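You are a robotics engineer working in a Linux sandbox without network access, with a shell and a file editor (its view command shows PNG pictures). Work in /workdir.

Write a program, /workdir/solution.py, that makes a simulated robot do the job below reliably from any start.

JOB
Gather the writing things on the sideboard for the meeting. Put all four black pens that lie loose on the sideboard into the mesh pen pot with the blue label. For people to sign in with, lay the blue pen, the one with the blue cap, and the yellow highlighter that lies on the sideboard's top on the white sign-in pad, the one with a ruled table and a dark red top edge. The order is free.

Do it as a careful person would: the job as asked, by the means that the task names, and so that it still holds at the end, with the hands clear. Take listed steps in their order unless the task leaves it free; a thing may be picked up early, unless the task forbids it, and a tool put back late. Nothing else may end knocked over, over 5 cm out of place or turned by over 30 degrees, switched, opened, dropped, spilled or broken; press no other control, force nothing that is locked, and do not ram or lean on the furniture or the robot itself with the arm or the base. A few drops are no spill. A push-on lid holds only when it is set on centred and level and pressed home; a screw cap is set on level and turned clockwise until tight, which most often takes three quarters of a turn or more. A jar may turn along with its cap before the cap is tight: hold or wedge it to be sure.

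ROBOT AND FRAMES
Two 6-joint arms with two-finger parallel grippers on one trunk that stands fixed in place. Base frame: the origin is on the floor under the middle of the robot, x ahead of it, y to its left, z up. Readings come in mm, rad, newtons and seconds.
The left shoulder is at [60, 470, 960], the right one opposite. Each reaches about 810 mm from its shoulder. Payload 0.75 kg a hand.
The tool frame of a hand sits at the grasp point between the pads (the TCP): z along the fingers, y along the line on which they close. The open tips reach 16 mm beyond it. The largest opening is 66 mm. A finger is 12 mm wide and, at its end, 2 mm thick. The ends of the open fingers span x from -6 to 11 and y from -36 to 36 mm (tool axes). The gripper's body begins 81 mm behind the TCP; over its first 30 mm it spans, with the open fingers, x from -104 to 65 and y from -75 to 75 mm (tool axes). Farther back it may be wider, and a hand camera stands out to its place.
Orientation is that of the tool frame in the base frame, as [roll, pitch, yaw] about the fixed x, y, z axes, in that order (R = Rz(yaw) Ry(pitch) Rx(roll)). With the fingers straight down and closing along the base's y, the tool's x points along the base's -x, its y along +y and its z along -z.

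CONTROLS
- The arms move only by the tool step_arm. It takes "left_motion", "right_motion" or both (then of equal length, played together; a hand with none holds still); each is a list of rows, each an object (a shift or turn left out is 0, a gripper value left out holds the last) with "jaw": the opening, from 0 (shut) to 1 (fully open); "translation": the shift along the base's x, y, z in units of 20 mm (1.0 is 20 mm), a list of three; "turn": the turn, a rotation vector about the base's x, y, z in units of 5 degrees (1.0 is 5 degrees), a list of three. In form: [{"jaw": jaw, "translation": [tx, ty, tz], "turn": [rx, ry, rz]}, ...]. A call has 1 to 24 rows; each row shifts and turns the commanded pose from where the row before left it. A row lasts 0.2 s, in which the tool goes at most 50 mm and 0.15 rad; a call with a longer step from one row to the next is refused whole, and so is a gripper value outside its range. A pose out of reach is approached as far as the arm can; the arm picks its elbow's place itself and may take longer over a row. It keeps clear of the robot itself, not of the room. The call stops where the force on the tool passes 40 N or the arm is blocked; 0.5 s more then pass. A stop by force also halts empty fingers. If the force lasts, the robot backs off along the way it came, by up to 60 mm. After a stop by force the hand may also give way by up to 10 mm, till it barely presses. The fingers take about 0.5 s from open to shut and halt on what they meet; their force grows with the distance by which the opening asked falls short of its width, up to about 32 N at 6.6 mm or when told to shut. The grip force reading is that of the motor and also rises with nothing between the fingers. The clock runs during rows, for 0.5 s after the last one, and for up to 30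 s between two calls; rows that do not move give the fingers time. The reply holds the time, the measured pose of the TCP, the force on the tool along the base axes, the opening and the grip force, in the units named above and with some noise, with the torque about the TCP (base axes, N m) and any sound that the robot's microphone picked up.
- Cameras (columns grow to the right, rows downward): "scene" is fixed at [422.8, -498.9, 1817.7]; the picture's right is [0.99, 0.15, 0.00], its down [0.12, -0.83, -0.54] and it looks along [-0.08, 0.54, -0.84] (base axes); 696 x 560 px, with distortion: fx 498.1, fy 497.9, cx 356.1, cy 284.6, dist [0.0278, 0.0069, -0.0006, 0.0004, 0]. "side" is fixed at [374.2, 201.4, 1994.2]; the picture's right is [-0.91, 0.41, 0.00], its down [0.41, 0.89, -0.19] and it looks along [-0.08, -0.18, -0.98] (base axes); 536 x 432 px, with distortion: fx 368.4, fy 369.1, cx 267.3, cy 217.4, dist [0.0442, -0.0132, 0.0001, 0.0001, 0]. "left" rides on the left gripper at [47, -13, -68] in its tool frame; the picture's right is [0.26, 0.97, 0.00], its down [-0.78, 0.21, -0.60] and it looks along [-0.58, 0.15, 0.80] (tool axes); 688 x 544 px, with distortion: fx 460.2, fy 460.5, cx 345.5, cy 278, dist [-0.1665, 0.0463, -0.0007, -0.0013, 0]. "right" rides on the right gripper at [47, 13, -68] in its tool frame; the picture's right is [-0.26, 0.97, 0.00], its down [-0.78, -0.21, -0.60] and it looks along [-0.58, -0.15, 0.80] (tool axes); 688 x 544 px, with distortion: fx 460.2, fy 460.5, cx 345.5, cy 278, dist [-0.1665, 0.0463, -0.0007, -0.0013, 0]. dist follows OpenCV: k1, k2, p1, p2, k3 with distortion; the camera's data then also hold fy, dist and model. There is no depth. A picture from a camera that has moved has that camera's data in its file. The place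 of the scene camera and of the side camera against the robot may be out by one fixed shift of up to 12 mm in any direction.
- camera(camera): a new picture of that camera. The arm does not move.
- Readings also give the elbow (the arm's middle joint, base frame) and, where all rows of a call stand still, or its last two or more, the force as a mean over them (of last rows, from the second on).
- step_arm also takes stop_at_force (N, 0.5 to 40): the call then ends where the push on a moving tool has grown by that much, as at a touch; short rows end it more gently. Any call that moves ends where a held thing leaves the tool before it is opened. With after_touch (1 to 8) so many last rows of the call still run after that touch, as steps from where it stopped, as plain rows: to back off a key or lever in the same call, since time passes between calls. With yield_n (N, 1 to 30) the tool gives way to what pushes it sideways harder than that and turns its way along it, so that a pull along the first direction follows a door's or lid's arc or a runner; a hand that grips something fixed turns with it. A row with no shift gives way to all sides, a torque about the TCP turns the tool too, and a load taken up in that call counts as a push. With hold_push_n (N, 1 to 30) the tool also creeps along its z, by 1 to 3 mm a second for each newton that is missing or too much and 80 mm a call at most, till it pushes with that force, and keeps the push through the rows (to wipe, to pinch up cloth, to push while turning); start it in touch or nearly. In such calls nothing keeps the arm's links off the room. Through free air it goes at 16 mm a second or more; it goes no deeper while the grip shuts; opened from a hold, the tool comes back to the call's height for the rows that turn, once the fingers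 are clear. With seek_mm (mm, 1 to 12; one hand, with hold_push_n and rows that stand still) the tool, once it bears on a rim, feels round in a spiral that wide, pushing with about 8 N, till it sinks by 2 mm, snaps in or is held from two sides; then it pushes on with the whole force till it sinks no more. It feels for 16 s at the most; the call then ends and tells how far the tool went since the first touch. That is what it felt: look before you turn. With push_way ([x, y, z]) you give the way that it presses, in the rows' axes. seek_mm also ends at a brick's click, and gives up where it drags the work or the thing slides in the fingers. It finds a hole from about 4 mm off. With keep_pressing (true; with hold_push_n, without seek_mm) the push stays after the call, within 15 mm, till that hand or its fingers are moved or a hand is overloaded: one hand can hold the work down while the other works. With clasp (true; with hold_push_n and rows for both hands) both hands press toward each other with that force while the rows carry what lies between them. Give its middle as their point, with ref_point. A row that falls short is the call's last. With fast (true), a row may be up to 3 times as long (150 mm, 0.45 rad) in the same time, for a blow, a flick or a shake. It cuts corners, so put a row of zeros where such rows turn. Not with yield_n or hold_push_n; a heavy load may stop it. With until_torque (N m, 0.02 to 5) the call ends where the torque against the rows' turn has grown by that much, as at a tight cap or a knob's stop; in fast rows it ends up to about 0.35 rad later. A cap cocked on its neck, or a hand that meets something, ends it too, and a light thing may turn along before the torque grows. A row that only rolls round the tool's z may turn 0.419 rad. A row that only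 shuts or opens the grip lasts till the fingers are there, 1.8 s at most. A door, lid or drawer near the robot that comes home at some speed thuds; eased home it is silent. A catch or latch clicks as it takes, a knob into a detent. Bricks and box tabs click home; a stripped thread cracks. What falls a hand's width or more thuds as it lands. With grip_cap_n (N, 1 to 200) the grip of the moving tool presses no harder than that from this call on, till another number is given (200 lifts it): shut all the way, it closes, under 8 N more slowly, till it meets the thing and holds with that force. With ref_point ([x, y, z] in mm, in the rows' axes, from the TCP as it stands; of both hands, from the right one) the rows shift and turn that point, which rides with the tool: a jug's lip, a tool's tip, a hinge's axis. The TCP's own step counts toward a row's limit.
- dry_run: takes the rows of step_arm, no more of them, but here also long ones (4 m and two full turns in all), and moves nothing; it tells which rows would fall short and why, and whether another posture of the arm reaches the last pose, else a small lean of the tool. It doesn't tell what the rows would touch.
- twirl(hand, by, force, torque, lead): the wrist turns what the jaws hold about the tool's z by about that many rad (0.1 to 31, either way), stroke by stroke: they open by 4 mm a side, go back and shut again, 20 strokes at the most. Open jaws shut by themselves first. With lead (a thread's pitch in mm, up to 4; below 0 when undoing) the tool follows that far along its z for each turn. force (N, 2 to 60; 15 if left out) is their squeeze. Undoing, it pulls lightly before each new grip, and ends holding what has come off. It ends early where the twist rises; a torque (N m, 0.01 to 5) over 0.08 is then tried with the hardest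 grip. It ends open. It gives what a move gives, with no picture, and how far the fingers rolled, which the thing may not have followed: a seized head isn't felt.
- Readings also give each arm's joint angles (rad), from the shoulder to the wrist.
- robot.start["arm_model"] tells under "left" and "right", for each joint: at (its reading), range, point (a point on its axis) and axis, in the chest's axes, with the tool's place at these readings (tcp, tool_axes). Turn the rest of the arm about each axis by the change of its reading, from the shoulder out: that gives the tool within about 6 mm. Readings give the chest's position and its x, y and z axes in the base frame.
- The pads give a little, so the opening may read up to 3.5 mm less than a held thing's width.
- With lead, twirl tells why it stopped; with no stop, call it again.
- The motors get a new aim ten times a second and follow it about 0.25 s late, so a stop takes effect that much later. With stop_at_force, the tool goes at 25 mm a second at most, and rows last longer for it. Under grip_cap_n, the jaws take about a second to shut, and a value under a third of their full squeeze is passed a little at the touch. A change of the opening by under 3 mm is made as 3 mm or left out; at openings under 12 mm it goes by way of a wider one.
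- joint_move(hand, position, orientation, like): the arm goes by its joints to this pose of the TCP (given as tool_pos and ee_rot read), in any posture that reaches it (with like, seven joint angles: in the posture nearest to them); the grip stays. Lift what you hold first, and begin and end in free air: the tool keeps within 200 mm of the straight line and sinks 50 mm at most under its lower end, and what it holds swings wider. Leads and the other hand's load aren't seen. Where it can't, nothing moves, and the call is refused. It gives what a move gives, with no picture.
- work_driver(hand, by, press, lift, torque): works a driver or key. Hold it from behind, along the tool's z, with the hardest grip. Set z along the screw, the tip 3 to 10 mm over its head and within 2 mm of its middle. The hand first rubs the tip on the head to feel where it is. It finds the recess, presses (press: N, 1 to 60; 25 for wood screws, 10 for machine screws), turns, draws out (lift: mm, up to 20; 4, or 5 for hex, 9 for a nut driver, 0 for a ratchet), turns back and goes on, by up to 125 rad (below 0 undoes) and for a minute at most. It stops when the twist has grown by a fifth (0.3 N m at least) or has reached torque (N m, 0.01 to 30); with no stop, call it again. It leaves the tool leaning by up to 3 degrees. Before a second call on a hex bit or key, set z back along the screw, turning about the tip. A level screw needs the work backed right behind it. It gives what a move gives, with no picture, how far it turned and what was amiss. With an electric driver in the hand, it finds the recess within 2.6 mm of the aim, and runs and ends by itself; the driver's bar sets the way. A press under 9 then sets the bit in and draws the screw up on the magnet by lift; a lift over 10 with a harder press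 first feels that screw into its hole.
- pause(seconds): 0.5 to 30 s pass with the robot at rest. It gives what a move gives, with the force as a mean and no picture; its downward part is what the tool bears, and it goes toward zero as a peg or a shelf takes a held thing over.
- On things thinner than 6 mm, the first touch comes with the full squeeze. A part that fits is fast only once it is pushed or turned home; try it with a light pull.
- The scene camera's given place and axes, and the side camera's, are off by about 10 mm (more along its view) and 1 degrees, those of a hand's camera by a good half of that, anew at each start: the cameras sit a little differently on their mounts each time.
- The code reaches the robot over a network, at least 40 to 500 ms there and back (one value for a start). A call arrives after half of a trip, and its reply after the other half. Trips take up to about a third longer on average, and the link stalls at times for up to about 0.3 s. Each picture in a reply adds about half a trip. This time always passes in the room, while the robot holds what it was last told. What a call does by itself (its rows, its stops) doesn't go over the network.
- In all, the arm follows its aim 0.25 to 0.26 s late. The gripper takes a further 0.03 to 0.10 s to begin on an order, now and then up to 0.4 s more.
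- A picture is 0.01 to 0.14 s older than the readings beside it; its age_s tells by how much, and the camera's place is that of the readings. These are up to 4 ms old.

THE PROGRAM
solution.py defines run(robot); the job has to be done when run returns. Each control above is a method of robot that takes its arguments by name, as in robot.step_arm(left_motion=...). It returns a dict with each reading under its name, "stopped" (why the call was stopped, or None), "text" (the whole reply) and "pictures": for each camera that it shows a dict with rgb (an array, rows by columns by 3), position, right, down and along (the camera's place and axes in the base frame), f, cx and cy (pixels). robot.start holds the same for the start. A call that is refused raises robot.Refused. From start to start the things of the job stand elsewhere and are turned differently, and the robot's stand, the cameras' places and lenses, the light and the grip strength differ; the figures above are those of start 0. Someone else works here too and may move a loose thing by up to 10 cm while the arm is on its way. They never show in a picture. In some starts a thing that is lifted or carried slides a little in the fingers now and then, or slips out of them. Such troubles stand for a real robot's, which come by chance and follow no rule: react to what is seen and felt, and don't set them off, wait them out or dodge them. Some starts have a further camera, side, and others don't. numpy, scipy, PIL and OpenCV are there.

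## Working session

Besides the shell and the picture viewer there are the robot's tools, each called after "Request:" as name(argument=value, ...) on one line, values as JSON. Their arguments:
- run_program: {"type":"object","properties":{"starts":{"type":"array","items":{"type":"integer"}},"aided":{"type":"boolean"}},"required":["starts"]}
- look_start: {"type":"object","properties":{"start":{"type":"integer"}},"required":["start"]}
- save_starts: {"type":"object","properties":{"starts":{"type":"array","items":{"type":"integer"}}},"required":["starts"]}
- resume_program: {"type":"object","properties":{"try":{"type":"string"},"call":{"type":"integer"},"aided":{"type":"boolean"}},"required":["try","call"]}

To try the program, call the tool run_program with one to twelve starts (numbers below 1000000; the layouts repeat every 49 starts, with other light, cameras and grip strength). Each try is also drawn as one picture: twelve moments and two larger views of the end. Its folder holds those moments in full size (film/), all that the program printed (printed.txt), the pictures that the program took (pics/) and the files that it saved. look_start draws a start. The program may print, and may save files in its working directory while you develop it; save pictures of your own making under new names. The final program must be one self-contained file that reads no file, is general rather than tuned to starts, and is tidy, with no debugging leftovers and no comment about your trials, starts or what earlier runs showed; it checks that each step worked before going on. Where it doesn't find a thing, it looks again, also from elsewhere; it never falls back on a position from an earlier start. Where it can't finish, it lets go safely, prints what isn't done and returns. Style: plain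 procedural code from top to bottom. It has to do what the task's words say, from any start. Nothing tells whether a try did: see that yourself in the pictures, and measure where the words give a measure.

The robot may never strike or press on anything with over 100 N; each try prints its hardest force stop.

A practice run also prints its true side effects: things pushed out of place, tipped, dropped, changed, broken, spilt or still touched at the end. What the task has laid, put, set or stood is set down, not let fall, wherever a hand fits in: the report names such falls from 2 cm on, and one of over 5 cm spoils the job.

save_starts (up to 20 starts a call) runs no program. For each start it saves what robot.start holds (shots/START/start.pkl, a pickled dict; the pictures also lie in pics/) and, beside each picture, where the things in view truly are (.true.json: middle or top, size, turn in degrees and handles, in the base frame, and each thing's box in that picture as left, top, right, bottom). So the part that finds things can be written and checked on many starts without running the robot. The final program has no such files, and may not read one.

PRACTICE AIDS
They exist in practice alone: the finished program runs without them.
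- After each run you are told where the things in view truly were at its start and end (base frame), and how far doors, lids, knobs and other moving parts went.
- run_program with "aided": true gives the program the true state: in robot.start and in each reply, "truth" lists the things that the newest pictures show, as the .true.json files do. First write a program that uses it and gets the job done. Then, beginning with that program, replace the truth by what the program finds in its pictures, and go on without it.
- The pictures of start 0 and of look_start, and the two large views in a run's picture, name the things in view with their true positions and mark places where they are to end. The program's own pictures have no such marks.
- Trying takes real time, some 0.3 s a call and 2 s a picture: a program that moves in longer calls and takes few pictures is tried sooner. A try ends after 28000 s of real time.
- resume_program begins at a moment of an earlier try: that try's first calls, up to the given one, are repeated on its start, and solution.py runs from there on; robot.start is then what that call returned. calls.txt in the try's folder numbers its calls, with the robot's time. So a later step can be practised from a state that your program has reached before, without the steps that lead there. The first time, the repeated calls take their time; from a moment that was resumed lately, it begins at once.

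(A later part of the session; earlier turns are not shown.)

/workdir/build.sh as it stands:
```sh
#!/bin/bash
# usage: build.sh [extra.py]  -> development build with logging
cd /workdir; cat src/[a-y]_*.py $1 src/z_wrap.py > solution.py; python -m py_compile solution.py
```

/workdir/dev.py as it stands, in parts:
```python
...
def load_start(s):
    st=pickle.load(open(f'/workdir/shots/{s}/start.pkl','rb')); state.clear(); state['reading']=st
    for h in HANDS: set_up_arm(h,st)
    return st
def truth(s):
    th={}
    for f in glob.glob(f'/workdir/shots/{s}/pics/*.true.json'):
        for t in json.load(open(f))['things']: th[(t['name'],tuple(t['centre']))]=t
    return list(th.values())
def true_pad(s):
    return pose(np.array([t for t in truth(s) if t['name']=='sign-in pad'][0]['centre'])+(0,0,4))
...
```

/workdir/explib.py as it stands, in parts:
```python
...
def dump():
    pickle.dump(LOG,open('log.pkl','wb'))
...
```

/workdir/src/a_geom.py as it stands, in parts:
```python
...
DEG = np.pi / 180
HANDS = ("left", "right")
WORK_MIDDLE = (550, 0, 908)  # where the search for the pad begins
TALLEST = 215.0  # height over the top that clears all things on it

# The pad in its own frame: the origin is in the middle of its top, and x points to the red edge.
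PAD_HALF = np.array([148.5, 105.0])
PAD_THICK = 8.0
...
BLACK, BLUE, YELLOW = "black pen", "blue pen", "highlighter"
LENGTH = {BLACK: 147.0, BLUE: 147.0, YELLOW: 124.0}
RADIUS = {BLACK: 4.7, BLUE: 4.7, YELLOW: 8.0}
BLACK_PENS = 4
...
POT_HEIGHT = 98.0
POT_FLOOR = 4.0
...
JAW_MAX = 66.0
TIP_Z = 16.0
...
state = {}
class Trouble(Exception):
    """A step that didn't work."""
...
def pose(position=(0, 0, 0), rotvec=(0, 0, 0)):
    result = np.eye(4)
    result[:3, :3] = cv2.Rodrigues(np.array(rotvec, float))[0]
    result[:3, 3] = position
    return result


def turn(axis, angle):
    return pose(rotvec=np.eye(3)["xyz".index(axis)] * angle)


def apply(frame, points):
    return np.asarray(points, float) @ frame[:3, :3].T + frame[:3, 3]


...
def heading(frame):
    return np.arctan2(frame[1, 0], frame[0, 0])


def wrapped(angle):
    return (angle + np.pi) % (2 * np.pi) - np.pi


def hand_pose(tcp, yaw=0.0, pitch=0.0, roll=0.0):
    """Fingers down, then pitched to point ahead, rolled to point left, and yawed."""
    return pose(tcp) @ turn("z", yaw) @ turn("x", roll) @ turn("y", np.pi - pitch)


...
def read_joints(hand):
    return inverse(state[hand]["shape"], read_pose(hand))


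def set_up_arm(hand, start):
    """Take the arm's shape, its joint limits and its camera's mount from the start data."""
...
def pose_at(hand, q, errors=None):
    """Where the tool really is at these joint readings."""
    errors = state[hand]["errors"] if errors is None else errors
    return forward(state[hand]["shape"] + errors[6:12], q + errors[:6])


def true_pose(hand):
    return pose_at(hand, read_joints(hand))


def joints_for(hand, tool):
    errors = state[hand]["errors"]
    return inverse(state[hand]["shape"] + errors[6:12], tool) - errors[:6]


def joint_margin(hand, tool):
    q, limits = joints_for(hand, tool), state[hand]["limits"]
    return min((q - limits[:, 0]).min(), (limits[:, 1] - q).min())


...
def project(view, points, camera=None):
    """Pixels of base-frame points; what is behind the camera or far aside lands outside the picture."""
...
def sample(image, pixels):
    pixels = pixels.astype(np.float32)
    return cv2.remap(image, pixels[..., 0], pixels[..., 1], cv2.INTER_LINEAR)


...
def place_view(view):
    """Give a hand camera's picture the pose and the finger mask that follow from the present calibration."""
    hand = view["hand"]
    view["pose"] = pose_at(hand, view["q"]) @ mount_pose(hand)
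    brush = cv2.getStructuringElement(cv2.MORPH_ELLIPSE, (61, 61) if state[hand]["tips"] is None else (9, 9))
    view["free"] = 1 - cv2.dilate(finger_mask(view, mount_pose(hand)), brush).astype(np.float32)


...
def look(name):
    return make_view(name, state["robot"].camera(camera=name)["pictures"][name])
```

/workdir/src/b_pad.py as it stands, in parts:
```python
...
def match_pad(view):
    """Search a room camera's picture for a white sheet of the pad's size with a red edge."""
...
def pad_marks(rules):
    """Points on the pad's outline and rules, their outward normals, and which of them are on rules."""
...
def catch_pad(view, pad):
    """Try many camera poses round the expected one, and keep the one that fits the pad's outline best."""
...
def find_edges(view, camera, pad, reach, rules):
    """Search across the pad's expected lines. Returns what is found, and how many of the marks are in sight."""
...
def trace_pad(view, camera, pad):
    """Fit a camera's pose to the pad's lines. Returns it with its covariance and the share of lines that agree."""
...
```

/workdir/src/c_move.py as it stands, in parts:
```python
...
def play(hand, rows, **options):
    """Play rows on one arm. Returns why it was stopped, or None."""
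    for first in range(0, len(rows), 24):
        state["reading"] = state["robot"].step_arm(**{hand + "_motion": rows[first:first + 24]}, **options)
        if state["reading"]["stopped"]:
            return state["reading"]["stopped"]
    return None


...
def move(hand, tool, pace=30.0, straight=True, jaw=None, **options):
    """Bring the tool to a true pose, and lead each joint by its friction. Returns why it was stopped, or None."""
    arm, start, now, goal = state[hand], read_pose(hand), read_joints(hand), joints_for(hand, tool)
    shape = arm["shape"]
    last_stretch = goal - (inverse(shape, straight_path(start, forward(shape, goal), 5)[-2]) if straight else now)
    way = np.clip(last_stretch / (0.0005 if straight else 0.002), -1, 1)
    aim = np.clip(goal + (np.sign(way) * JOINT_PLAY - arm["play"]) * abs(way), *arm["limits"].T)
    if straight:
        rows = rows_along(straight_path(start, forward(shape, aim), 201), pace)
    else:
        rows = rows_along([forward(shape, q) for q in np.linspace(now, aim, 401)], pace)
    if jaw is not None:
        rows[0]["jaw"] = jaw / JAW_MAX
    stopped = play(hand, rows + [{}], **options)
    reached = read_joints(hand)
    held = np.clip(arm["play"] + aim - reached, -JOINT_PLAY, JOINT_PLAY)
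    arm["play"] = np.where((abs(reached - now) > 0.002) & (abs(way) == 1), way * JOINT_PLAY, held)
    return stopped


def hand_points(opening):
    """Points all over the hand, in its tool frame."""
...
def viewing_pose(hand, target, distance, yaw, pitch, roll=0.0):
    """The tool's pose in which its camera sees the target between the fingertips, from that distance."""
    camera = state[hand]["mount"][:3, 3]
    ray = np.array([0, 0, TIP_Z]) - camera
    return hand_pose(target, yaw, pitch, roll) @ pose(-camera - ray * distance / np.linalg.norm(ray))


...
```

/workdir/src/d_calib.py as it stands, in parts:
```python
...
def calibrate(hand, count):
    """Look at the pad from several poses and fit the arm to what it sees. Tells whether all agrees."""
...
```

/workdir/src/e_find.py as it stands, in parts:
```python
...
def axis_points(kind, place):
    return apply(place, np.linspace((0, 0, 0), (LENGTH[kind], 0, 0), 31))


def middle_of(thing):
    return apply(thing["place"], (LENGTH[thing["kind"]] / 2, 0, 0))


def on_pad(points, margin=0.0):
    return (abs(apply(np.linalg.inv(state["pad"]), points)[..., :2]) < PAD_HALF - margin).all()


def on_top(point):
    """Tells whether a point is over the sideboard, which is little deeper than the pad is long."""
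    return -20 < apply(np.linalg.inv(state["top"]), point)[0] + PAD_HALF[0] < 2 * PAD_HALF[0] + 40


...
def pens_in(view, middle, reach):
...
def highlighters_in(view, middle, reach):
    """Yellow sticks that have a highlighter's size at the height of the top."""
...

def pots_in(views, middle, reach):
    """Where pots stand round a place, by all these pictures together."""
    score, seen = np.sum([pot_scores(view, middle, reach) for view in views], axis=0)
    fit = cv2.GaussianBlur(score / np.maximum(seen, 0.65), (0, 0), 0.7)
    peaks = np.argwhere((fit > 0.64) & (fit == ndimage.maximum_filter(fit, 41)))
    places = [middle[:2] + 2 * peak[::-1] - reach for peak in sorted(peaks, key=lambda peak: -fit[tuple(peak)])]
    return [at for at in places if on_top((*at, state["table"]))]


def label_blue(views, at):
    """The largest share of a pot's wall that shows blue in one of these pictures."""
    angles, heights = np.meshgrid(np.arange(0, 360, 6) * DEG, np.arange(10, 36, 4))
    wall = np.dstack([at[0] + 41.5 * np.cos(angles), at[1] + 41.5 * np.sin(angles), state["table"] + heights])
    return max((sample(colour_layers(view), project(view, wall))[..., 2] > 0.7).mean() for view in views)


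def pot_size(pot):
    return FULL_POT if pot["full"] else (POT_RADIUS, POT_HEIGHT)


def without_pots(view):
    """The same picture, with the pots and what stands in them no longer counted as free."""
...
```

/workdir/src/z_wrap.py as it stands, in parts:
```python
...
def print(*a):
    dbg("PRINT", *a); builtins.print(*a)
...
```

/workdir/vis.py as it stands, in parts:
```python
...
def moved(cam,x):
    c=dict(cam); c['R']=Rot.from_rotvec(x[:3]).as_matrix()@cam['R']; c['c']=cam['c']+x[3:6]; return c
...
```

```bash
cd /workdir && python - <<'E'
e=open('src/e_find.py').read()
e=e.replace('''def pots_in(views, middle, reach):
    """Where pots stand round a place, by all these pictures together."""''','''def pots_in(views, middle, reach, least):
    """Where pots stand round a place by all these pictures together, the best fit first."""''').replace("(fit > 0.64)","(fit > least)")
open('src/e_find.py','w').write(e)
c=open('src/c_move.py').read()
c=c.replace('''    """Play rows on one arm. Returns why it was stopped, or None."""
''','').replace('''            return state["reading"]["stopped"]
    return None
''','''            state[hand]["play"] = np.zeros(6)
            raise Trouble(f"the {hand} arm was {state['reading']['stopped']}")
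''').replace(''' Returns why it was stopped, or None."""
    arm, start''','''"""
    arm, start''').replace("    stopped = play(hand, rows + [{}], **options)","    play(hand, rows + [{}], **options)").replace('''held)
    return stopped
''','''held)
    if np.linalg.norm(true_pose(hand)[:3, 3] - tool[:3, 3]) > 45:
        raise Trouble(f"the {hand} arm didn't get there")
''')
open('src/c_move.py','w').write(c)
E
cat > src/g_plan.py <<'E'
# ---------------------------------------------------------------- planning

def raised(frame, height):
    return pose((0, 0, height)) @ frame


def clearance(points, pots=None):
    """How far points keep from the wall and from the pots, which are taken as solids."""
    gaps = [WALL - apply(np.linalg.inv(state["top"]), points)[:, 0].max()]
    for pot in state["pots"] if pots is None else pots:
        radius, height = pot_size(pot)
        gaps.append(np.maximum(np.linalg.norm(points[:, :2] - pot["at"], axis=1) - radius,
                               points[:, 2] - state["table"] - height).min())
    return min(gaps)


def straying(points):
    """How deep points reach into the space far beside the pad, where other things may stand."""
    x, y, z = apply(np.linalg.inv(state["top"]), points).T
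    return max(0.0, np.min([abs(y) - 280, np.maximum(x + 60, np.minimum(x + 180, abs(y) - 390)), TALLEST - z], axis=0).max())


def grip_on(kind, along, pitch, flip=False, roll=0.0):
    """The tool's pose in a lying thing's frame, with the fingertips down at the surface that it lies on."""
    corner = (0.85 + 5.15 * np.clip(pitch / (20 * DEG), -1, 1), 0, TIP_Z)
    lift = (RADIUS[kind] + 3.3) * abs(np.sin(roll)) - RADIUS[kind]
    tip = (along, -lift * np.tan(roll) * (-1 if flip else 1), lift)
    return hand_pose(tip, np.pi * flip, pitch, roll) @ pose(np.negative(corner))


def tool_merit(hand, tool, pots=None):
    """1 where a pose at the surface, also when lifted, is well within reach and clear; below 0 where it won't do."""
    margin = min(joint_margin(hand, raised(tool, height)) for height in (0, 35))
    if margin < 0.04:
        return -1.0
    points = apply(tool, state["hand points"])
    over_top = points[state["hand points"][:, 2] < -60, 2].min() - state["table"]
    return (min((margin - 0.04) / 0.16, (clearance(points, pots) - 8) / 12, (over_top - 13) / 6, 1.0)
            * (1 - min(straying(points), 100) / 125))


def side_gaps(thing, along):
    """Free room for a finger on a thing's right and on its left at a place along it."""
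    to_thing = np.linalg.inv(thing["place"])
    points = [np.c_[apply(to_thing, axis_points(other["kind"], other["place"]))[:, :2], np.full(31, RADIUS[other["kind"]])]
              for other in state["things"] if other is not thing]
    if not on_pad(apply(thing["place"], (along, 0, 0))):
        edge = apply(to_thing @ state["pad"], pad_marks(False)[0])
        points.append(np.c_[edge[:, :2], np.full(len(edge), 3.0)])
    x, y, size = np.concatenate(points + [np.zeros((0, 3))]).T
    gaps = abs(y) - size - RADIUS[thing["kind"]]
    return [np.min(gaps[(abs(x - along) < 14) & (side * y > 0)], initial=30.0) for side in (-1, 1)]


def pick_plans(hand, thing, alongs, pitches, flips, pots=None):
    """Ways to pick a thing up, best first. The first of the places along it and of the pitches are liked best."""
    plans = []
    for along, pitch, flip, roll in itertools.product(alongs, pitches, flips, (0, -11, 11, -20, 20)):
        grip = grip_on(thing["kind"], along, pitch * DEG, flip, roll * DEG)
        merit = tool_merit(hand, thing["place"] @ grip, pots)
        if merit > 0:
            merit -= ((roll / 25) ** 2 + abs(along - alongs[0]) / 200 + abs(pitch - pitches[0]) / 300
                      + max(0, 8 - min(side_gaps(thing, along))) / 50)
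            plans.append({"hand": hand, "thing": thing, "grip": grip, "merit": merit, "along": along,
                          "angles": (np.pi * flip, pitch * DEG, roll * DEG)})
    return sorted(plans, key=lambda plan: -plan["merit"])


def best_of(plans):
    return max(filter(None, plans), key=lambda plan: plan["merit"], default=None)


def stand_in_pot(hand, grip):
    """The best pose for a pen, held like this, cap down in the pot and leaning away from the hand; and its merit."""
    pot, best = state["pots"][0], (0.0, None)
    pots = [dict(pot, full=False)] + state["pots"][1:]
    aside = (12, -12, 0)[min(state["in pot"], 2)]
    for swing, lean in itertools.product((0, -15, 15, -30, 30, -45, 45, 60, 75), (15, 8, 20)):
        floor = pose((*pot["at"], state["table"] + POT_FLOOR + 4), (0, 0, heading(state["top"]) + swing * DEG))
        place = floor @ pose((-14, aside, 0)) @ turn("y", (90 + lean) * DEG) @ pose((-LENGTH[BLACK], 0, 0), (np.pi, 0, 0))
        margin = min(joint_margin(hand, raised(place @ grip, height)) for height in (0, 60, POT_HEIGHT + 20))
        points = apply(place @ grip, state["hand points"])
        merit = (min((margin - 0.05) / 0.15, (clearance(points, pots) - 5) / 10, 1.0)
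                 * (1 - abs(swing) / 300 - abs(lean - 15) / 100 - min(straying(points), 50) / 100))
        best = max(best, (merit, place), key=lambda option: option[0])
    return best


def nearer_hand(point):
    return min(HANDS, key=lambda hand: np.linalg.norm(state[hand]["shape"][:2] - point[:2]))


def plan_into_pot(pen):
    """Take a pen by its tail and stand it in the pot. The plan keeps clear of pens that may stand there by then."""
    hand, plans = nearer_hand(state["pots"][0]["at"]), []
    for plan in pick_plans(hand, pen, (24, 17), (35, 25), (False,), [dict(pot, full=True) for pot in state["pots"]])[:4]:
        merit, place = stand_in_pot(hand, plan["grip"])
        if place is not None:
            plans.append(dict(plan, merit=plan["merit"] + merit - 1, place=place, into="pot"))
    return best_of(plans)


def pad_places(thing):
    """Places on the pad that are clear of the other things, each with its distance from the pad's edge."""
    kind, to_pad = thing["kind"], np.linalg.inv(state["pad"])
    taken = [axis_points(other["kind"], to_pad @ other["place"])[::2] for other in state["things"] if other is not thing]
    taken = np.concatenate(taken + [[(1e4, 0, 0)]])
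    for x, y, yaw in itertools.product((-68, -50, -25, 0, 40), range(-80, 81, 16), range(-180, 180, 15)):
        place = pose((x, y, RADIUS[kind]), (0, 0, yaw * DEG)) @ pose((-LENGTH[kind] / 2, 0, 0))
        points = axis_points(kind, place)[::3]
        inside = (PAD_HALF - abs(points[:, :2])).min()
        if inside > 0 and np.linalg.norm(points[:, None] - taken, axis=2).min() > 30:
            yield state["pad"] @ place, inside


def plan_onto_pad(thing, places):
    """The best way for either hand to carry a thing to one of these (cost, place) pairs."""
    middle, best = LENGTH[thing["kind"]] / 2, None
    alongs = middle + np.array([0, -13, 13] if thing["kind"] == YELLOW else [-4, -22, 22])
    for hand in HANDS:
        for plan in pick_plans(hand, thing, alongs, (0, -12, 15, 30, 38, 45), (False, True)):
            for cost, place in sorted(places, key=lambda option: option[0]):
                if best and plan["merit"] - cost < best["merit"] + 0.03:
                    break
                merit = tool_merit(hand, place @ plan["grip"])
                if merit > 0:
                    best = best_of([best, dict(plan, merit=plan["merit"] + merit - 1 - cost, place=place, into="pad")])
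    return best


def plan_regrip(pen):
    """Lay a pen on the pad where its tail can be taken well."""
    hand, grip, places = nearer_hand(state["pots"][0]["at"]), grip_on(BLACK, 24, 35 * DEG), []
    for place, inside in pad_places(pen):
        merit = tool_merit(hand, place @ grip) if inside > 20 and place[0, 0] > 0.8 else 0
        if merit > 0.6:
            swing = wrapped(heading(place) - heading(state["pad"]))
            places.append((1 - merit + np.linalg.norm(place[:2, 3] - state["pots"][0]["at"]) / 1000 + abs(swing) / 3, place))
    return plan_onto_pad(pen, places)


def plan_signing(thing):
    """Lay a thing near the pad's middle. A place at its edge serves only to hand the thing on."""
    places = []
    for place, inside in pad_places(thing):
        off_middle = np.linalg.norm(middle_of(dict(thing, place=place)) - state["pad"][:3, 3])
        swing = wrapped(heading(place) - heading(thing["place"]))
        if inside > 20 or not on_pad(middle_of(thing)):
            places.append((off_middle / 250 + abs(swing) / 8 + max(0, 30 - inside) / 40, place))
    return plan_onto_pad(thing, places)


def things_of(kind):
    return [thing for thing in state["things"] if thing["kind"] == kind]


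def laid_out(kind):
    return any(on_pad(axis_points(kind, thing["place"]), RADIUS[kind] + 4) for thing in things_of(kind))


def next_plan():
    """First free the awkward black pens while the pot is empty, then fill the pot, and at last lay out the pad."""
    if state["pots"]:
        direct = [(pen, plan_into_pot(pen)) for pen in things_of(BLACK)]
        awkward = [pen for pen, plan in direct if not plan or (plan["merit"] < 0.3 and not on_pad(middle_of(pen)))]
        plan = best_of(map(plan_regrip, awkward)) or best_of(plan for _, plan in direct)
        if plan:
            return plan
    for kind in (YELLOW, BLUE):
        plan = not laid_out(kind) and best_of(map(plan_signing, things_of(kind)))
        if plan:
            return plan
    return None


E
cat > src/h_act.py <<'E'
# ---------------------------------------------------------------- getting about

def opening(hand):
    return state["reading"][hand + "_opening"]


def lifted(hand, tool, way):
    """A pose raised by so much, or by as much as the arm reaches."""
    while way > 0 and joint_margin(hand, raised(tool, way)) < 0.03:
        way -= 10
    return raised(tool, max(way, 0))


def clear_swing(hand, tool, carried):
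    """The ends of the lowest swing from here to a pose that keeps the hand and its load clear."""
    points = np.concatenate([hand_points(opening(hand)), carried])
    for height in range(0, 320, 20):
        ends = [lifted(hand, end, state["table"] + height - apply(end, points)[:, 2].min()) for end in (true_pose(hand), tool)]
        swept = [apply(pose_at(hand, q), points) for q in np.linspace(*(joints_for(hand, end) for end in ends), 20)]
        gaps = [min(clearance(each), each[:, 2].min() - state["table"] - 15) for each in swept]
        strays = [straying(each) for each in swept]
        if min(gaps) > 5 and min(gaps[3:-3]) > 18 and max(strays) <= max(strays[0], strays[-1]) + 5:
            return ends
    raise Trouble("there is no clear way")


def travel(hand, tool, carried=np.zeros((0, 3)), jaw=None):
    """Go to a pose by a way that keeps the hand, and the points that it carries, clear of the things."""
    start, end = clear_swing(hand, tool, carried)
    if start[2, 3] > true_pose(hand)[2, 3] + 3:
        move(hand, start)
    move(hand, end, straight=False, jaw=jaw)
    if end[2, 3] > tool[2, 3] + 3:
        move(hand, tool)


def viewpoint(hand, target, distance, yaw, pitch, roll=0.0):
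    """The clear, reachable pose nearest to the one asked for from which a hand's camera sees the target."""
    points, best = hand_points(JAW_MAX), (np.inf, None)
    for farther, swing, tip, lean in itertools.product((0, 30, 70), (0, -15, 15, -35, 35), (0, -10, 10, -20, 20, 35), (0, -12, 12)):
        cost = farther / 3 + abs(swing) + abs(tip) + abs(lean)
        if cost < best[0]:
            tool = viewing_pose(hand, target, distance + farther, yaw + swing * DEG, pitch + tip * DEG, roll + lean * DEG)
            placed = apply(tool, points)
            if joint_margin(hand, tool) > 0.06 and clearance(placed) > 15 and placed[:, 2].min() > state["table"] + 40:
                best = min(best, (cost + straying(placed) / 2, tool), key=lambda option: option[0])
    if best[1] is None:
        raise Trouble(f"the {hand} hand can't look there")
    return best[1]


def other_hand(hand):
    return HANDS[1 - HANDS.index(hand)]


def station(hand, tool):
    if np.linalg.norm(true_pose(hand)[:3, 3] - tool[:3, 3]) > 35:
        travel(hand, tool, jaw=JAW_MAX)


def rest(hand):
    """Draw a hand back, high and clear of the sideboard."""
    station(hand, hand_pose(state[hand]["shape"][:3] + (170, 0, 240)))


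def watch(hand):
    """Hold a hand over its own side of the pad, with its camera looking across to the other side."""
    side = 1 if hand == "left" else -1
    station(hand, viewpoint(hand, apply(state["top"], (-90, -side * 280, 70)), 560, heading(state["top"]) - side * 80 * DEG, 38 * DEG))


# ---------------------------------------------------------------- keeping track

def room_views():
    return [look(name) for name in state["robot"].start["pictures"] if name not in HANDS]


def follow_pad(view):
    """Check the pad's place in a hand camera's picture, and find it anew if it was moved."""
    if find_edges(view, view["pose"], state["pad"], 2, True)[1] > 200 and trace_pad(view, view["pose"], state["pad"])[2] < 0.6:
        for pad in [state["pad"]] + [match_pad(each) for each in room_views()]:
            camera, _, share = trace_pad(view, catch_pad(view, pad), pad)
            if share > 0.7:
                pad = view["pose"] @ np.linalg.inv(camera) @ pad
                state["pad"] = pose((*pad[:2, 3], state["table"] + PAD_THICK), (0, 0, heading(pad)))
                return


def find_pots(views):
    """List the pots in these pictures, the blue-labelled one first. Without that one, the list is left empty."""
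    places = pots_in(views, state["top"][:3, 3], 460, 0.55)
    blue = [label_blue(views, at) for at in places]
    state["pots"] = []
    if max(blue, default=0) > 0.02:
        state["pots"] = [{"at": places[i], "full": bool(rank or state["in pot"])} for rank, i in enumerate(np.argsort(blue)[::-1])]


def follow_pots(view):
    """Note which pots a picture shows, and where one has been moved to."""
    for pot in state["pots"]:
        pot["seen"] = bool(pots_in([view], pot["at"], 8, 0.55))
        for at in pots_in([view], pot["at"], 120, 0.72):
            if all(np.linalg.norm(at - other["at"]) > (8 if other is pot else 60) for other in state["pots"]):
                pot.update(at=at, seen=True)
            break


def apart(thing, other):
    ends = [axis_points(each["kind"], each["place"])[[4, 26], :2] for each in (thing, other)]
    return np.linalg.norm(ends[0] - ends[1], axis=1).max()


def notice(view, middle, reach):
    """Bring what is known of the pad, the pots and the loose things up to date from a hand camera's picture."""
    follow_pad(view)
    follow_pots(view)
    view, known = without_pots(view), state["things"]
    found = [thing for thing in pens_in(view, middle, reach) + highlighters_in(view, middle, reach) if on_top(middle_of(thing))
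             and (thing["score"] > state["least score"] or any(apart(thing, old) < 8 for old in known))]
    unseen = [old for old in known if np.linalg.norm(old["place"][:2, 3] - middle[:2]) > reach - 5
              or sample(view["free"], project(view, axis_points(old["kind"], old["place"]))[None]).min() < 0.99]
    state["things"] = found + [old for old in unseen if all(apart(old, thing) > 9 for thing in found)]
    return found


def survey(spot, swing=0.0):
    """Look at a spot on the top from above with the nearer hand."""
    hand = "left" if apply(np.linalg.inv(state["top"]), spot)[1] > 0 else "right"
    rest(other_hand(hand))
    travel(hand, viewpoint(hand, spot, 280, heading(state["top"]) + swing, 0.0), jaw=JAW_MAX)
    view = look(hand)
    notice(view, spot, 180)
    return view


# ---------------------------------------------------------------- handling

def set_jaw(hand, width):
    play(hand, [{"jaw": width / JAW_MAX}, {}])


def holds(plan):
    return -4.0 < opening(plan["hand"]) - 2 * RADIUS[plan["thing"]["kind"]] < 3.5


def check_hold(plan):
    if not holds(plan):
        raise Trouble(f"the {plan['thing']['kind']} isn't in the fingers")


def load_of(plan):
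    return axis_points(plan["thing"]["kind"], np.linalg.inv(plan["grip"]))


def look_closely(plan):
    """Look at a thing from just above its grip, and take its place from that picture."""
    hand, thing, (yaw, pitch, roll) = plan["hand"], plan["thing"], plan["angles"]
    target = middle_of(thing) - 20 * thing["place"][:3, 0] * (thing["kind"] == BLACK)
    travel(hand, viewpoint(hand, target, 185, heading(thing["place"]) + yaw, min(pitch, 25 * DEG), roll), jaw=JAW_MAX)
    found = [each for each in notice(look(hand), target, 95) if each["kind"] == thing["kind"] and apart(each, thing) < 15]
    if not found:
        state["things"] = [each for each in state["things"] if each is not thing]
        raise Trouble(f"the {thing['kind']} isn't where it was")
    plan["thing"] = min(found, key=lambda each: apart(each, thing))
    if tool_merit(hand, plan["thing"]["place"] @ plan["grip"]) < -0.3:
        raise Trouble(f"the way to the {thing['kind']} is no longer clear")


def pick(plan):
    """Come down astride a lying thing, shut the fingers on it and lift it."""
    hand, thing = plan["hand"], plan["thing"]
    room = [np.clip((gap - 2.0) / 2, 0.7, 5.0) for gap in side_gaps(thing, plan["along"])]
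    tool = thing["place"] @ pose((0, (room[1] - room[0]) / 2, 0)) @ plan["grip"]
    move(hand, raised(tool, 30), pace=20, jaw=2 * RADIUS[thing["kind"]] + sum(room))
    for height in (21, 13, -1.5 - 1.5 * min(state["misses"], 3)):
        move(hand, raised(tool, height), pace=8)
    state["things"] = [each for each in state["things"] if each is not thing]
    state["misses"] += 1
    set_jaw(hand, 0)
    check_hold(plan)
    move(hand, raised(true_pose(hand), 25), pace=10)
    check_hold(plan)
    state["misses"] = 0


def lay(plan):
    """Lay a held thing down and draw the fingers off it."""
    hand, kind, tool = plan["hand"], plan["thing"]["kind"], plan["place"] @ plan["grip"]
    travel(hand, raised(tool, 28), load_of(plan))
    for height in (17, 8, -0.5):
        check_hold(plan)
        move(hand, raised(tool, height), pace=8)
    set_jaw(hand, 2 * RADIUS[kind] + 8)
    state["things"].append({"kind": kind, "place": plan["place"]})
    move(hand, lifted(hand, true_pose(hand), 45), pace=15)


def hover_over_pot(plan):
    """Bring a held pen over the pot's opening, until the other hand's camera shows that the pot is still there."""
    hand, pot = plan["hand"], state["pots"][0]
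    for _ in range(3):
        before, (_, place) = pot["at"], stand_in_pot(hand, plan["grip"])
        if place is None:
            break
        outward = place[:3, 0] * (1, 1, 0) / np.linalg.norm(place[:2, 0])
        way = [pose(-height / 11 * outward) @ raised(place @ plan["grip"], height) for height in (POT_HEIGHT + 15, 60, 20, 0)]
        travel(hand, way[0], load_of(plan))
        check_hold(plan)
        follow_pots(look(other_hand(hand)))
        if pot["seen"] and pot["at"] is before:
            return way[1:]
    raise Trouble("the pot isn't in sight or in reach")


def insert(plan):
    """Stand a held pen in the pot and draw the hand back."""
    hand = plan["hand"]
    for tool in hover_over_pot(plan):
        move(hand, tool, pace=15)
        check_hold(plan)
    set_jaw(hand, 30)
    state["in pot"] += 1
    state["pots"][0]["full"] = True
    move(hand, raised(true_pose(hand), 30) @ pose((0, 0, -30)), pace=15)


def let_go(plan):
    """After a trouble, lay down what is still held, on the pad or else where it lay, and lift the fingers clear."""
    hand, thing = plan["hand"], plan["thing"]
    if holds(plan) and state["reading"][hand + "_finger_force"] > 15:
        places = [place for place, inside in pad_places(thing) if inside > 20] + [thing["place"]]
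        lay(dict(plan, place=max(places, key=lambda place: tool_merit(hand, place @ plan["grip"]) + place[0, 0] / 5)))
    else:
        set_jaw(hand, min(max(opening(hand) + 6, 20), JAW_MAX))
        move(hand, lifted(hand, true_pose(hand), 40), pace=15)


def carry_out(plan):
    hand = plan["hand"]
    (watch if plan["into"] == "pot" else rest)(other_hand(hand))
    look_closely(plan)
    try:
        pick(plan)
        (insert if plan["into"] == "pot" else lay)(plan)
    except Trouble:
        let_go(plan)
        raise
    if plan["into"] == "pad":
        plan["thing"] = state["things"][-1]
        look_closely(plan)


E
cat > src/y_main.py <<'E'
# ---------------------------------------------------------------- the job

def take_bearings():
    """Find the pad with a room camera and calibrate both arms on it."""
    for attempt in range(4):
        views = room_views()
        state["pad"] = match_pad(views[attempt % len(views)])
        state["top"] = raised(state["pad"], -PAD_THICK)
        state["table"] = state["top"][2, 3]
        for hand in HANDS:
            rest(other_hand(hand))
            if not calibrate(hand, 7 + attempt):
                rest(hand)
                break
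        else:
            return
    raise Trouble("the arms couldn't be calibrated on the pad")


def look_for_pots(views):
    """Add a look across the pad from either side to these pictures, and find the pots in them."""
    for hand in HANDS:
        rest(other_hand(hand))
        watch(hand)
        views.append(look(hand))
        find_pots(views)
        if state["pots"]:
            return


def missing():
    """Tells whether a thing of the job is unaccounted for."""
    return len(things_of(BLACK)) + state["in pot"] < BLACK_PENS or not things_of(BLUE) or not things_of(YELLOW)


def search_top(near, attempt):
    """Look along the top, outward from a place, until all things are found. Each attempt looks from another side."""
    ahead, swing = ((-50, 0), (20, 20), (-70, -20))[attempt % 3]
    spots = apply(state["top"], [(ahead, y, 0) for y in (-280, -170, -40, 110, 260, 410, 520)])
    state["least score"] = 0.7 if attempt < 2 else 0.6
    views = []
    for spot in sorted(spots, key=lambda spot: np.linalg.norm(spot - near)):
        if not missing() and state["pots"]:
            break
        try:
            views.append(survey(spot, swing * DEG))
        except Trouble as trouble:
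            print(f"A look failed: {trouble}.")
    if not state["pots"]:
        look_for_pots(views)


def left_to_do():
    todo = [f"the {kind} isn't on the pad" for kind in (BLUE, YELLOW) if not laid_out(kind)]
    loose = max(len(things_of(BLACK)), BLACK_PENS - state["in pot"])
    return todo + [f"{loose} of the black pens weren't put into the pot"] * (loose > 0)


def work():
    take_bearings()
    for view in state["left"]["views"] + state["right"]["views"]:
        place_view(view)
    look_for_pots(state["left"]["views"] + state["right"]["views"])
    near, searches = apply(state["top"], (0, 100, 0)), 0
    for _ in range(MOST_STEPS):
        try:
            if (missing() or not state["pots"]) and searches < 3:
                searches += 1
                search_top(near, searches - 1)
                continue
            plan = next_plan()
            if plan is None:
                for spot in apply(state["top"], [(-50, -200, 0), (-30, 20, 0)]):
                    survey(spot)
                if next_plan() is None and not (missing() and searches < 3):
                    return
                continue
            near, searches = middle_of(plan["thing"]), searches * missing()
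            carry_out(plan)
        except Trouble as trouble:
            print(f"Trying again, as {trouble}.")


def run(robot):
    state.update({"robot": robot, "reading": robot.start, "pots": [], "things": [], "in pot": 0, "misses": 0,
                  "hand points": hand_points(20)})
    for hand in HANDS:
        set_up_arm(hand, robot.start)
    try:
        work()
    except Trouble as trouble:
        print(f"Giving up, as {trouble}.")
    for hand in HANDS:
        rest(hand)
    print("Not done: " + "; ".join(left_to_do()) + "." if left_to_do() else "The job is done.")
E
python - <<'E'
a=open('/workdir/src/a_geom.py').read()
a=a.replace('''TALLEST = 215.0  # height over the top that clears all things on it
''','''TALLEST = 215.0  # height over the top that clears all things on it
WALL = 175.0  # how far the top is free behind the pad's middle
MOST_STEPS = 40
''')
open('/workdir/src/a_geom.py','w').write(a)
E
cat > t27.py <<'E'
# dry planning on true layouts
from dev import *
def setup(s):
    load_start(s); th=truth(s); pad=true_pad(s); p=pad[:3,3]
    state.update({'pad':pad,'top':raised(pad,-8),'table':900,'in pot':0,'hand points':hand_points(20)})
    pot=[t for t in th if t['name']=='blue-labelled pen pot']
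    state['pots']=[{'at':np.array(pot[0]['centre'][:2]),'full':False},{'at':p[:2]+(143,-148),'full':True}]
    state['things']=[{'kind':BLACK,'place':pose(p+(x-67,y,-3.3),(0,0,a*DEG))} for x,y,a in ((-47,-154,1),(-61,-166,0),(-41,-190,0),(-30,-203,-2))]
    state['things']+=[{'kind':BLUE,'place':pose(p+(-46,118,-3.3),(0,0,np.pi))},{'kind':YELLOW,'place':pose(p+(-189,418,0))}]
if __name__=='__main__':
  for s in map(int,sys.argv[1:]):
    setup(s); p=state['pad'][:3,3]; print('start',s,p,state['pots'][0]['at']-p[:2])
    for k in range(14):
        t=time.time(); plan=next_plan()
        if not plan: break
        th=plan['thing']; print('  ',plan['hand'],th['kind'],(middle_of(th)-p)[:2].round(),'->',plan['into'],(middle_of(dict(th,place=plan['place']))-p)[:2].round(),round(heading(plan['place'])/DEG),'merit %.2f'%plan['merit'],plan['along'],(np.array(plan['angles'])/DEG).round(),'%.1fs'%(time.time()-t))
        state['things']=[e for e in state['things'] if e is not th]
        if plan['into']=='pot': state['in pot']+=1; state['pots'][0]['full']=True
        else: state['things'].append(dict(th,place=plan['place']))
    print('  ',left_to_do())
E
python t27.py 0 4 16 34 12
```

```text
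start 0 [510. -21. 908.] [ -98. -301.]
   right black pen [ -34. -190.] -> pad [-50. -80.] 0 merit 0.37 95.5 [  0.  15. -11.] 0.9s
   right black pen [ -24. -206.] -> pad [-50. -48.] 0 merit 0.06 95.5 [180. -12.   0.] 0.5s
   right black pen [-50. -80.] -> pot [ -93. -289.] 180 merit 1.00 24 [ 0. 35.  0.] 0.2s
   right black pen [-50. -48.] -> pot [ -93. -313.] 180 merit 0.99 24 [ 0. 35.  0.] 0.1s
   right black pen [ -41. -153.] -> pot [ -93. -301.] 180 merit 0.86 17 [ 0. 35.  0.] 0.1s
   right black pen [ -54. -166.] -> pot [ -93. -301.] 180 merit 0.93 17 [ 0. 35.  0.] 0.0s
   left highlighter [-127.  418.] -> pad [ 0. 16.] -30 merit 0.35 62.0 [ 0. 30.  0.] 0.3s
   left blue pen [-120.  118.] -> pad [-25. -16.] 150 merit 0.63 69.5 [180.  38.   0.] 0.3s
   []
start 4 [ 610. -121.  908.] [-106. -306.]
   right black pen [ -34. -190.] -> pad [-50. -80.] 0 merit 0.57 95.5 [180. -12.   0.] 0.6s
   right black pen [ -24. -206.] -> pad [-50. -48.] 0 merit -0.13 95.5 [  0.  30. -20.] 0.6s
   right black pen [-50. -80.] -> pot [ -98. -296.] 165 merit 0.95 24 [ 0. 35.  0.] 0.2s
   right black pen [-50. -48.] -> pot [-104. -319.] 165 merit 0.95 24 [ 0. 35.  0.] 0.1s
   right black pen [ -41. -153.] -> pot [-101. -307.] 165 merit 0.85 24 [ 0. 35.  0.] 0.1s
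   right black pen [ -54. -166.] -> pot [-101. -307.] 165 merit 0.83 17 [ 0. 35.  0.] 0.0s
   left highlighter [-127.  418.] -> pad [-68.  48.] -30 merit -0.57 49.0 [ 0. 45.  0.] 6.1s
   right blue pen [-120.  118.] -> pad [  0. -16.] -180 merit 0.75 69.5 [180.  38.   0.] 1.2s
   []
start 16 [ 510. -121.  908.] [-110. -277.]
   right black pen [ -41. -153.] -> pad [-25. -80.] 0 merit 0.72 69.5 [180.   0.   0.] 0.8s
   right black pen [ -34. -190.] -> pad [-50. -48.] 0 merit 0.67 69.5 [180.  15.   0.] 0.6s
   right black pen [ -54. -166.] -> pad [-50. -16.] 0 merit 0.61 95.5 [180.   0.   0.] 0.5s
   right black pen [ -24. -206.] -> pad [-50.  16.] 0 merit 0.36 69.5 [180.   0.   0.] 0.3s
   right black pen [-25. -80.] -> pot [-105. -265.] 180 merit 1.00 24 [ 0. 35.  0.] 0.2s
   right black pen [-50. -48.] -> pot [-105. -289.] 180 merit 1.00 24 [ 0. 35.  0.] 0.1s
   right black pen [-50. -16.] -> pot [-105. -277.] 180 merit 1.00 24 [ 0. 35.  0.] 0.1s
   right black pen [-50.  16.] -> pot [-105. -277.] 180 merit 1.00 24 [ 0. 35.  0.] 0.0s
   left highlighter [-127.  418.] -> pad [ 0. 16.] -45 merit 0.28 49.0 [ 0. 45.  0.] 0.7s
   right blue pen [-120.  118.] -> pad [-25. -16.] 135 merit 0.69 69.5 [  0. -12.   0.] 0.2s
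   []
start 34 [ 510. -121.  908.] [-100. -279.]
   right black pen [ -34. -190.] -> pad [-25. -80.] 0 merit 0.69 69.5 [180.  15.   0.] 0.7s
   right black pen [ -24. -206.] -> pad [-50. -48.] 0 merit 0.68 69.5 [180.  15.   0.] 0.6s
   right black pen [ -54. -166.] -> pad [-50. -16.] 0 merit 0.12 95.5 [180.   0.   0.] 0.4s
   right black pen [-25. -80.] -> pot [ -95. -267.] 180 merit 1.00 24 [ 0. 35.  0.] 0.2s
   right black pen [-50. -48.] -> pot [ -95. -291.] 180 merit 0.98 24 [ 0. 35.  0.] 0.1s
   right black pen [-50. -16.] -> pot [ -95. -279.] 180 merit 1.00 24 [ 0. 35.  0.] 0.1s
   right black pen [ -41. -153.] -> pot [ -95. -280.] 165 merit 0.50 17 [  0.  35. -11.] 0.0s
   left highlighter [-127.  418.] -> pad [ 0. 16.] -45 merit 0.26 49.0 [ 0. 45.  0.] 0.7s
   right blue pen [-120.  118.] -> pad [-25. -16.] 135 merit 0.69 69.5 [  0. -12.   0.] 0.2s
   []
start 12 [510. -71. 908.] [-104. -335.]
   right black pen [ -41. -153.] -> pot [ -96. -325.] 165 merit 0.82 24 [ 0. 35.  0.] 0.2s
   right black pen [ -54. -166.] -> pot [-106. -348.] 150 merit 0.87 24 [ 0. 25.  0.] 0.1s
   right black pen [ -34. -190.] -> pot [-100. -339.] 135 merit 0.56 24 [  0.  35. -11.] 0.1s
   right black pen [ -24. -206.] -> pot [-100. -339.] 135 merit 0.58 17 [  0.  35. -11.] 0.0s
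   left highlighter [-127.  418.] -> pad [0. 0.] -30 merit 0.36 49.0 [ 0. 45.  0.] 0.5s
   right blue pen [-120.  118.] -> pad [  0. -48.] 165 merit 0.59 69.5 [180.  38.   0.] 0.3s
   []
```

```bash
cd /workdir && python - <<'E'
from dev import *
L=pickle.load(open('runs/008_start0/log.pkl','rb'))
for i in range(19,32):
    d=L[i]; print(i,d['call'],[(t['name'][:7],t['centre']) for t in d.get('truth') or [] if 'pen' in t['name']][:9])
print(L[23]['text'])
print(L[26]['truth'][0])
E
```

```text
19 camera [('gel pen', [480.0, -226.0, 905.0]), ('blue-la', [412.0, -322.0, 949.0]), ('gel pen', [469.0, -211.0, 905.0]), ('gel pen', [449.0, -187.0, 905.0]), ('gel pen', [463.0, -175.0, 905.0]), ('gel pen', [397.0, 97.0, 905.0]), ('pen cap', [511.0, -187.0, 906.0]), ('pen cap', [525.0, -174.0, 906.0]), ('pen cap', [531.0, -211.0, 906.0])]
20 step_arm [('gel pen', [480.0, -226.0, 905.0]), ('blue-la', [412.0, -322.0, 949.0]), ('gel pen', [469.0, -211.0, 905.0]), ('gel pen', [449.0, -187.0, 905.0]), ('gel pen', [463.0, -175.0, 905.0]), ('gel pen', [397.0, 97.0, 905.0]), ('pen cap', [511.0, -187.0, 906.0]), ('pen cap', [525.0, -174.0, 906.0]), ('pen cap', [531.0, -211.0, 906.0])]
21 step_arm [('gel pen', [480.0, -226.0, 905.0]), ('blue-la', [412.0, -322.0, 949.0]), ('gel pen', [469.0, -211.0, 905.0]), ('gel pen', [449.0, -187.0, 905.0]), ('gel pen', [463.0, -175.0, 905.0]), ('gel pen', [397.0, 97.0, 905.0]), ('pen cap', [511.0, -187.0, 906.0]), ('pen cap', [525.0, -174.0, 906.0]), ('pen cap', [531.0, -211.0, 906.0])]
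22 step_arm [('gel pen', [480.0, -226.0, 905.0]), ('blue-la', [412.0, -322.0, 949.0]), ('gel pen', [469.0, -211.0, 905.0]), ('gel pen', [449.0, -187.0, 905.0]), ('gel pen', [463.0, -175.0, 905.0]), ('gel pen', [397.0, 97.0, 905.0]), ('pen cap', [511.0, -187.0, 906.0]), ('pen cap', [525.0, -174.0, 906.0]), ('pen cap', [531.0, -211.0, 906.0])]
23 step_arm [('gel pen', [480.0, -226.0, 905.0]), ('blue-la', [412.0, -322.0, 949.0]), ('gel pen', [469.0, -211.0, 905.0]), ('gel pen', [450.0, -189.0, 905.0]), ('gel pen', [463.0, -175.0, 905.0]), ('gel pen', [397.0, 97.0, 905.0]), ('pen cap', [512.0, -186.0, 906.0]), ('pen cap', [525.0, -174.0, 906.0]), ('pen cap', [531.0, -211.0, 906.0])]
24 step_arm [('gel pen', [480.0, -226.0, 905.0]), ('blue-la', [412.0, -322.0, 949.0]), ('gel pen', [469.0, -211.0, 905.0]), ('gel pen', [450.0, -190.0, 905.0]), ('gel pen', [463.0, -174.0, 905.0]), ('gel pen', [397.0, 97.0, 905.0]), ('pen cap', [512.0, -187.0, 906.0]), ('pen cap', [525.0, -174.0, 906.0]), ('pen cap', [531.0, -211.0, 906.0])]
25 step_arm [('gel pen', [480.0, -226.0, 905.0]), ('blue-la', [412.0, -322.0, 949.0]), ('gel pen', [469.0, -211.0, 905.0]), ('gel pen', [450.0, -190.0, 905.0]), ('gel pen', [463.0, -177.0, 929.0]), ('gel pen', [397.0, 97.0, 905.0]), ('pen cap', [512.0, -188.0, 906.0]), ('pen cap', [525.0, -177.0, 930.0]), ('pen cap', [531.0, -211.0, 906.0])]
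26 camera [('gel pen', [480.0, -226.0, 905.0]), ('blue-la', [412.0, -322.0, 949.0]), ('gel pen', [469.0, -211.0, 905.0]), ('gel pen', [450.0, -190.0, 905.0]), ('gel pen', [463.0, -177.0, 929.0]), ('gel pen', [397.0, 97.0, 905.0]), ('pen cap', [512.0, -188.0, 906.0]), ('pen cap', [525.0, -177.0, 930.0]), ('pen cap', [531.0, -211.0, 906.0])]
27 step_arm [('gel pen', [480.0, -226.0, 905.0]), ('blue-la', [412.0, -322.0, 949.0]), ('gel pen', [469.0, -211.0, 905.0]), ('gel pen', [450.0, -190.0, 905.0]), ('gel pen', [466.0, -171.0, 1045.0]), ('gel pen', [397.0, 97.0, 905.0]), ('pen cap', [528.0, -171.0, 1046.0]), ('pen cap', [512.0, -188.0, 906.0]), ('pen cap', [531.0, -211.0, 906.0])]
28 step_arm [('gel pen', [480.0, -226.0, 905.0]), ('blue-la', [412.0, -322.0, 949.0]), ('gel pen', [469.0, -211.0, 905.0]), ('gel pen', [450.0, -190.0, 905.0]), ('gel pen', [435.0, -327.0, 1138.0]), ('gel pen', [397.0, 97.0, 905.0]), ('pen cap', [421.0, -312.0, 1079.0]), ('pen cap', [334.0, 97.0, 906.0])]
29 step_arm [('gel pen', [480.0, -226.0, 905.0]), ('blue-la', [412.0, -322.0, 949.0]), ('gel pen', [469.0, -211.0, 905.0]), ('gel pen', [450.0, -190.0, 905.0]), ('gel pen', [435.0, -327.0, 1139.0]), ('gel pen', [397.0, 97.0, 905.0]), ('pen cap', [421.0, -313.0, 1080.0]), ('pen cap', [334.0, 97.0, 906.0])]
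30 step_arm [('gel pen', [480.0, -226.0, 905.0]), ('blue-la', [412.0, -322.0, 949.0]), ('gel pen', [469.0, -211.0, 905.0]), ('gel pen', [450.0, -190.0, 905.0]), ('gel pen', [437.0, -323.0, 1088.0]), ('gel pen', [397.0, 97.0, 905.0]), ('pen cap', [423.0, -312.0, 1028.0]), ('pen cap', [334.0, 97.0, 906.0])]
31 camera [('gel pen', [480.0, -226.0, 905.0]), ('blue-la', [412.0, -322.0, 949.0]), ('gel pen', [469.0, -211.0, 905.0]), ('gel pen', [450.0, -190.0, 905.0]), ('gel pen', [437.0, -323.0, 1088.0]), ('gel pen', [397.0, 97.0, 905.0]), ('pen cap', [424.0, -311.0, 1028.0]), ('pen cap', [334.0, 97.0, 906.0])]
t: 45.7
left_tool_pos: [330.4, 65.8, 1125.0]
left_ee_rot: [-3.133, 0.62, 1.66]
left_contact_force: [-3.9, 4.6, -1.1]
left_ft_torque: [0.16, 0.0, -0.02]
left_opening: 65.9
left_finger_force: 0.0
left_joint angles: [0.834, 0.108, 0.0, 1.342, 0.391, 1.206, -0.702]
left_elbow: [122.0, 401.9, 1252.0]
right_tool_pos: [427.0, -168.0, 924.6]
right_ee_rot: [-3.086, 0.665, -3.074]
right_contact_force: [1.4, 3.4, 7.8]
right_ft_torque: [-0.25, 0.15, -0.26]
right_opening: 14.8
right_finger_force: 0.0
right_joint angles: [0.895, 0.253, 0.0, 1.857, -0.794, 0.759, 1.363]
right_elbow: [143.1, -366.0, 1236.2]
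right joints allow a turn about the tool's z of: [1.571, -4.363]
chest position: [-0.0, 0.1, 960.1]
chest axes: [[1.0, 0.0, 0.0], [0.0, 1.0, 0.0], [0.0, 0.0, 1.0]]
{'name': 'gel pen', 'centre': [480.0, -226.0, 905.0], 'size': [11.0, 10.0, 134.0], 'yaw': 88.0, 'tilt': 90, 'foot_top_z': [900.0, 911.0]}
```

```bash
cd /workdir && df -h . | tail -1 && cat > src/z_wrap.py <<'E'


import builtins, pickle, time, traceback
np.set_printoptions(linewidth=200, suppress=True, precision=2, legacy='1.25')
LOG = []
_out = open("out.txt", "w")
def dbg(*a):
    builtins.print(f"[{len(LOG)-1} t{state.get('reading', {}).get('t', 0):.0f}]", *a, file=_out, flush=True)
def print(*a):
    dbg("PRINT", *a); builtins.print(*a)
def snapshot():
    import copy
    s = {k: copy.deepcopy(v) for k, v in state.items() if k not in ("robot", "reading", "left", "right", "hand points") and "view" not in k}
    for h in HANDS:
        if h in state: s[h] = {k: copy.deepcopy(v) for k, v in state[h].items() if "view" not in k}
    return s
def rel(p):
    return apply(np.linalg.inv(state["top"]), p).round(1)
class Proxy:
    def __init__(self, robot):
        self.robot, self.start, self.Refused = robot, robot.start, robot.Refused
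        LOG.append(dict(robot.start, call="start")); self.known = []; self.origin = np.zeros(3)
        for t in robot.start.get("truth") or []:
            if t["name"] == "sign-in pad": self.origin = np.array(t["centre"]) - (0, 0, 4); dbg("true pad", t["centre"])
        self.note(robot.start.get("truth"), quiet=True)
    def note(self, truth, quiet=False):
        out = []
        for t in truth or []:
            if "tilt" not in t: continue
            c = np.array(t["centre"])
            if not any(n == t["name"] and np.abs(c - p).max() < 2.5 for n, p in self.known):
                self.known.append((t["name"], c))
                if t["name"] != "pen cap": out.append(f"{t['name'][:14]} {(c - self.origin).astype(int)} y{t['yaw']:.0f} t{t['tilt']}")
        if out: dbg("      TRUE", "; ".join(out))
    def __getattr__(self, name):
        def call(**kw):
            r = getattr(self.robot, name)(**kw)
            d = dict(r, call=name, kw=kw)
            if name == "camera":
                d["state"] = {k: v for k, v in state["reading"].items() if k not in ("pictures", "truth", "text")}
                d["snap"] = snapshot()
            LOG.append(d); self.note(r.get("truth"))
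            if name == "step_arm":
                extra = [l for l in r["text"].split("\n") if "reach" in l or "sound" in l]
                if extra or r["stopped"]: dbg("   !", r["stopped"], extra)
            return r
        return call
def _wrap(name, after):
    f = globals()[name]
    def g(*a, **k):
        r = f(*a, **k); after(r, *a, **k); return r
    globals()[name] = g
def _moved(r, hand, tool, *a, **k):
    t = true_pose(hand); rd = state["reading"]
    dbg("   move", hand, rel(tool[:3, 3]), "err", (t[:3, 3] - tool[:3, 3]).round(1), "dq", ((read_joints(hand) - joints_for(hand, tool)) * 1000).round().astype(int),
        "F", np.round(rd[hand + "_contact_force"]).astype(int), "open", rd[hand + "_opening"])
def _th(t):
    return f"{t['kind'][:5]} {t.get('score', 0):.2f} {rel(apply(t['place'], (67 if t['kind'] != YELLOW else 62, 0, 0)))} {heading(np.linalg.inv(state['top']) @ t['place']) / DEG:.0f}"
_wrap("move", _moved)
_wrap("set_jaw", lambda r, hand, w: dbg("   jaw", hand, w, opening(hand), state["reading"][hand + "_finger_force"]))
_wrap("calibrate", lambda r, hand, n: dbg("CALIBRATED", hand, r, len(state[hand]["views"]), state[hand]["errors"]))
_wrap("notice", lambda r, *a: dbg("  notice", a[0]["hand"], "|".join(map(_th, r)), "known", len(state["things"])))
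_wrap("find_pots", lambda r, *a: dbg("POTS", [rel((*p["at"], 0))[:2] for p in state["pots"]]))
_wrap("follow_pots", lambda r, *a: dbg("   pots", [(rel((*p["at"], 0))[:2], p["seen"]) for p in state["pots"]]))
_wrap("next_plan", lambda p: dbg("PLAN", p and (p["hand"], _th(p["thing"]), p["into"], _th(dict(p["thing"], place=p["place"])), round(p["merit"], 2), p["along"], (np.array(p["angles"]) / DEG).round())))
_run = run
def run(robot):
    try:
        _run(Proxy(robot))
    except Exception:
        dbg(traceback.format_exc()); raise
    finally:
        LOG.append({"call": "end", "snap": snapshot(), "views": {h: [{k: v for k, v in w.items() if k not in ("rgb", "log", "free", "layers")} for w in state[h]["views"]] for h in HANDS}})
        pickle.dump(LOG, open("log.pkl", "wb"))
E
./build.sh
```

```text
/dev/vda        252G  2.3G   79G   3% /
```

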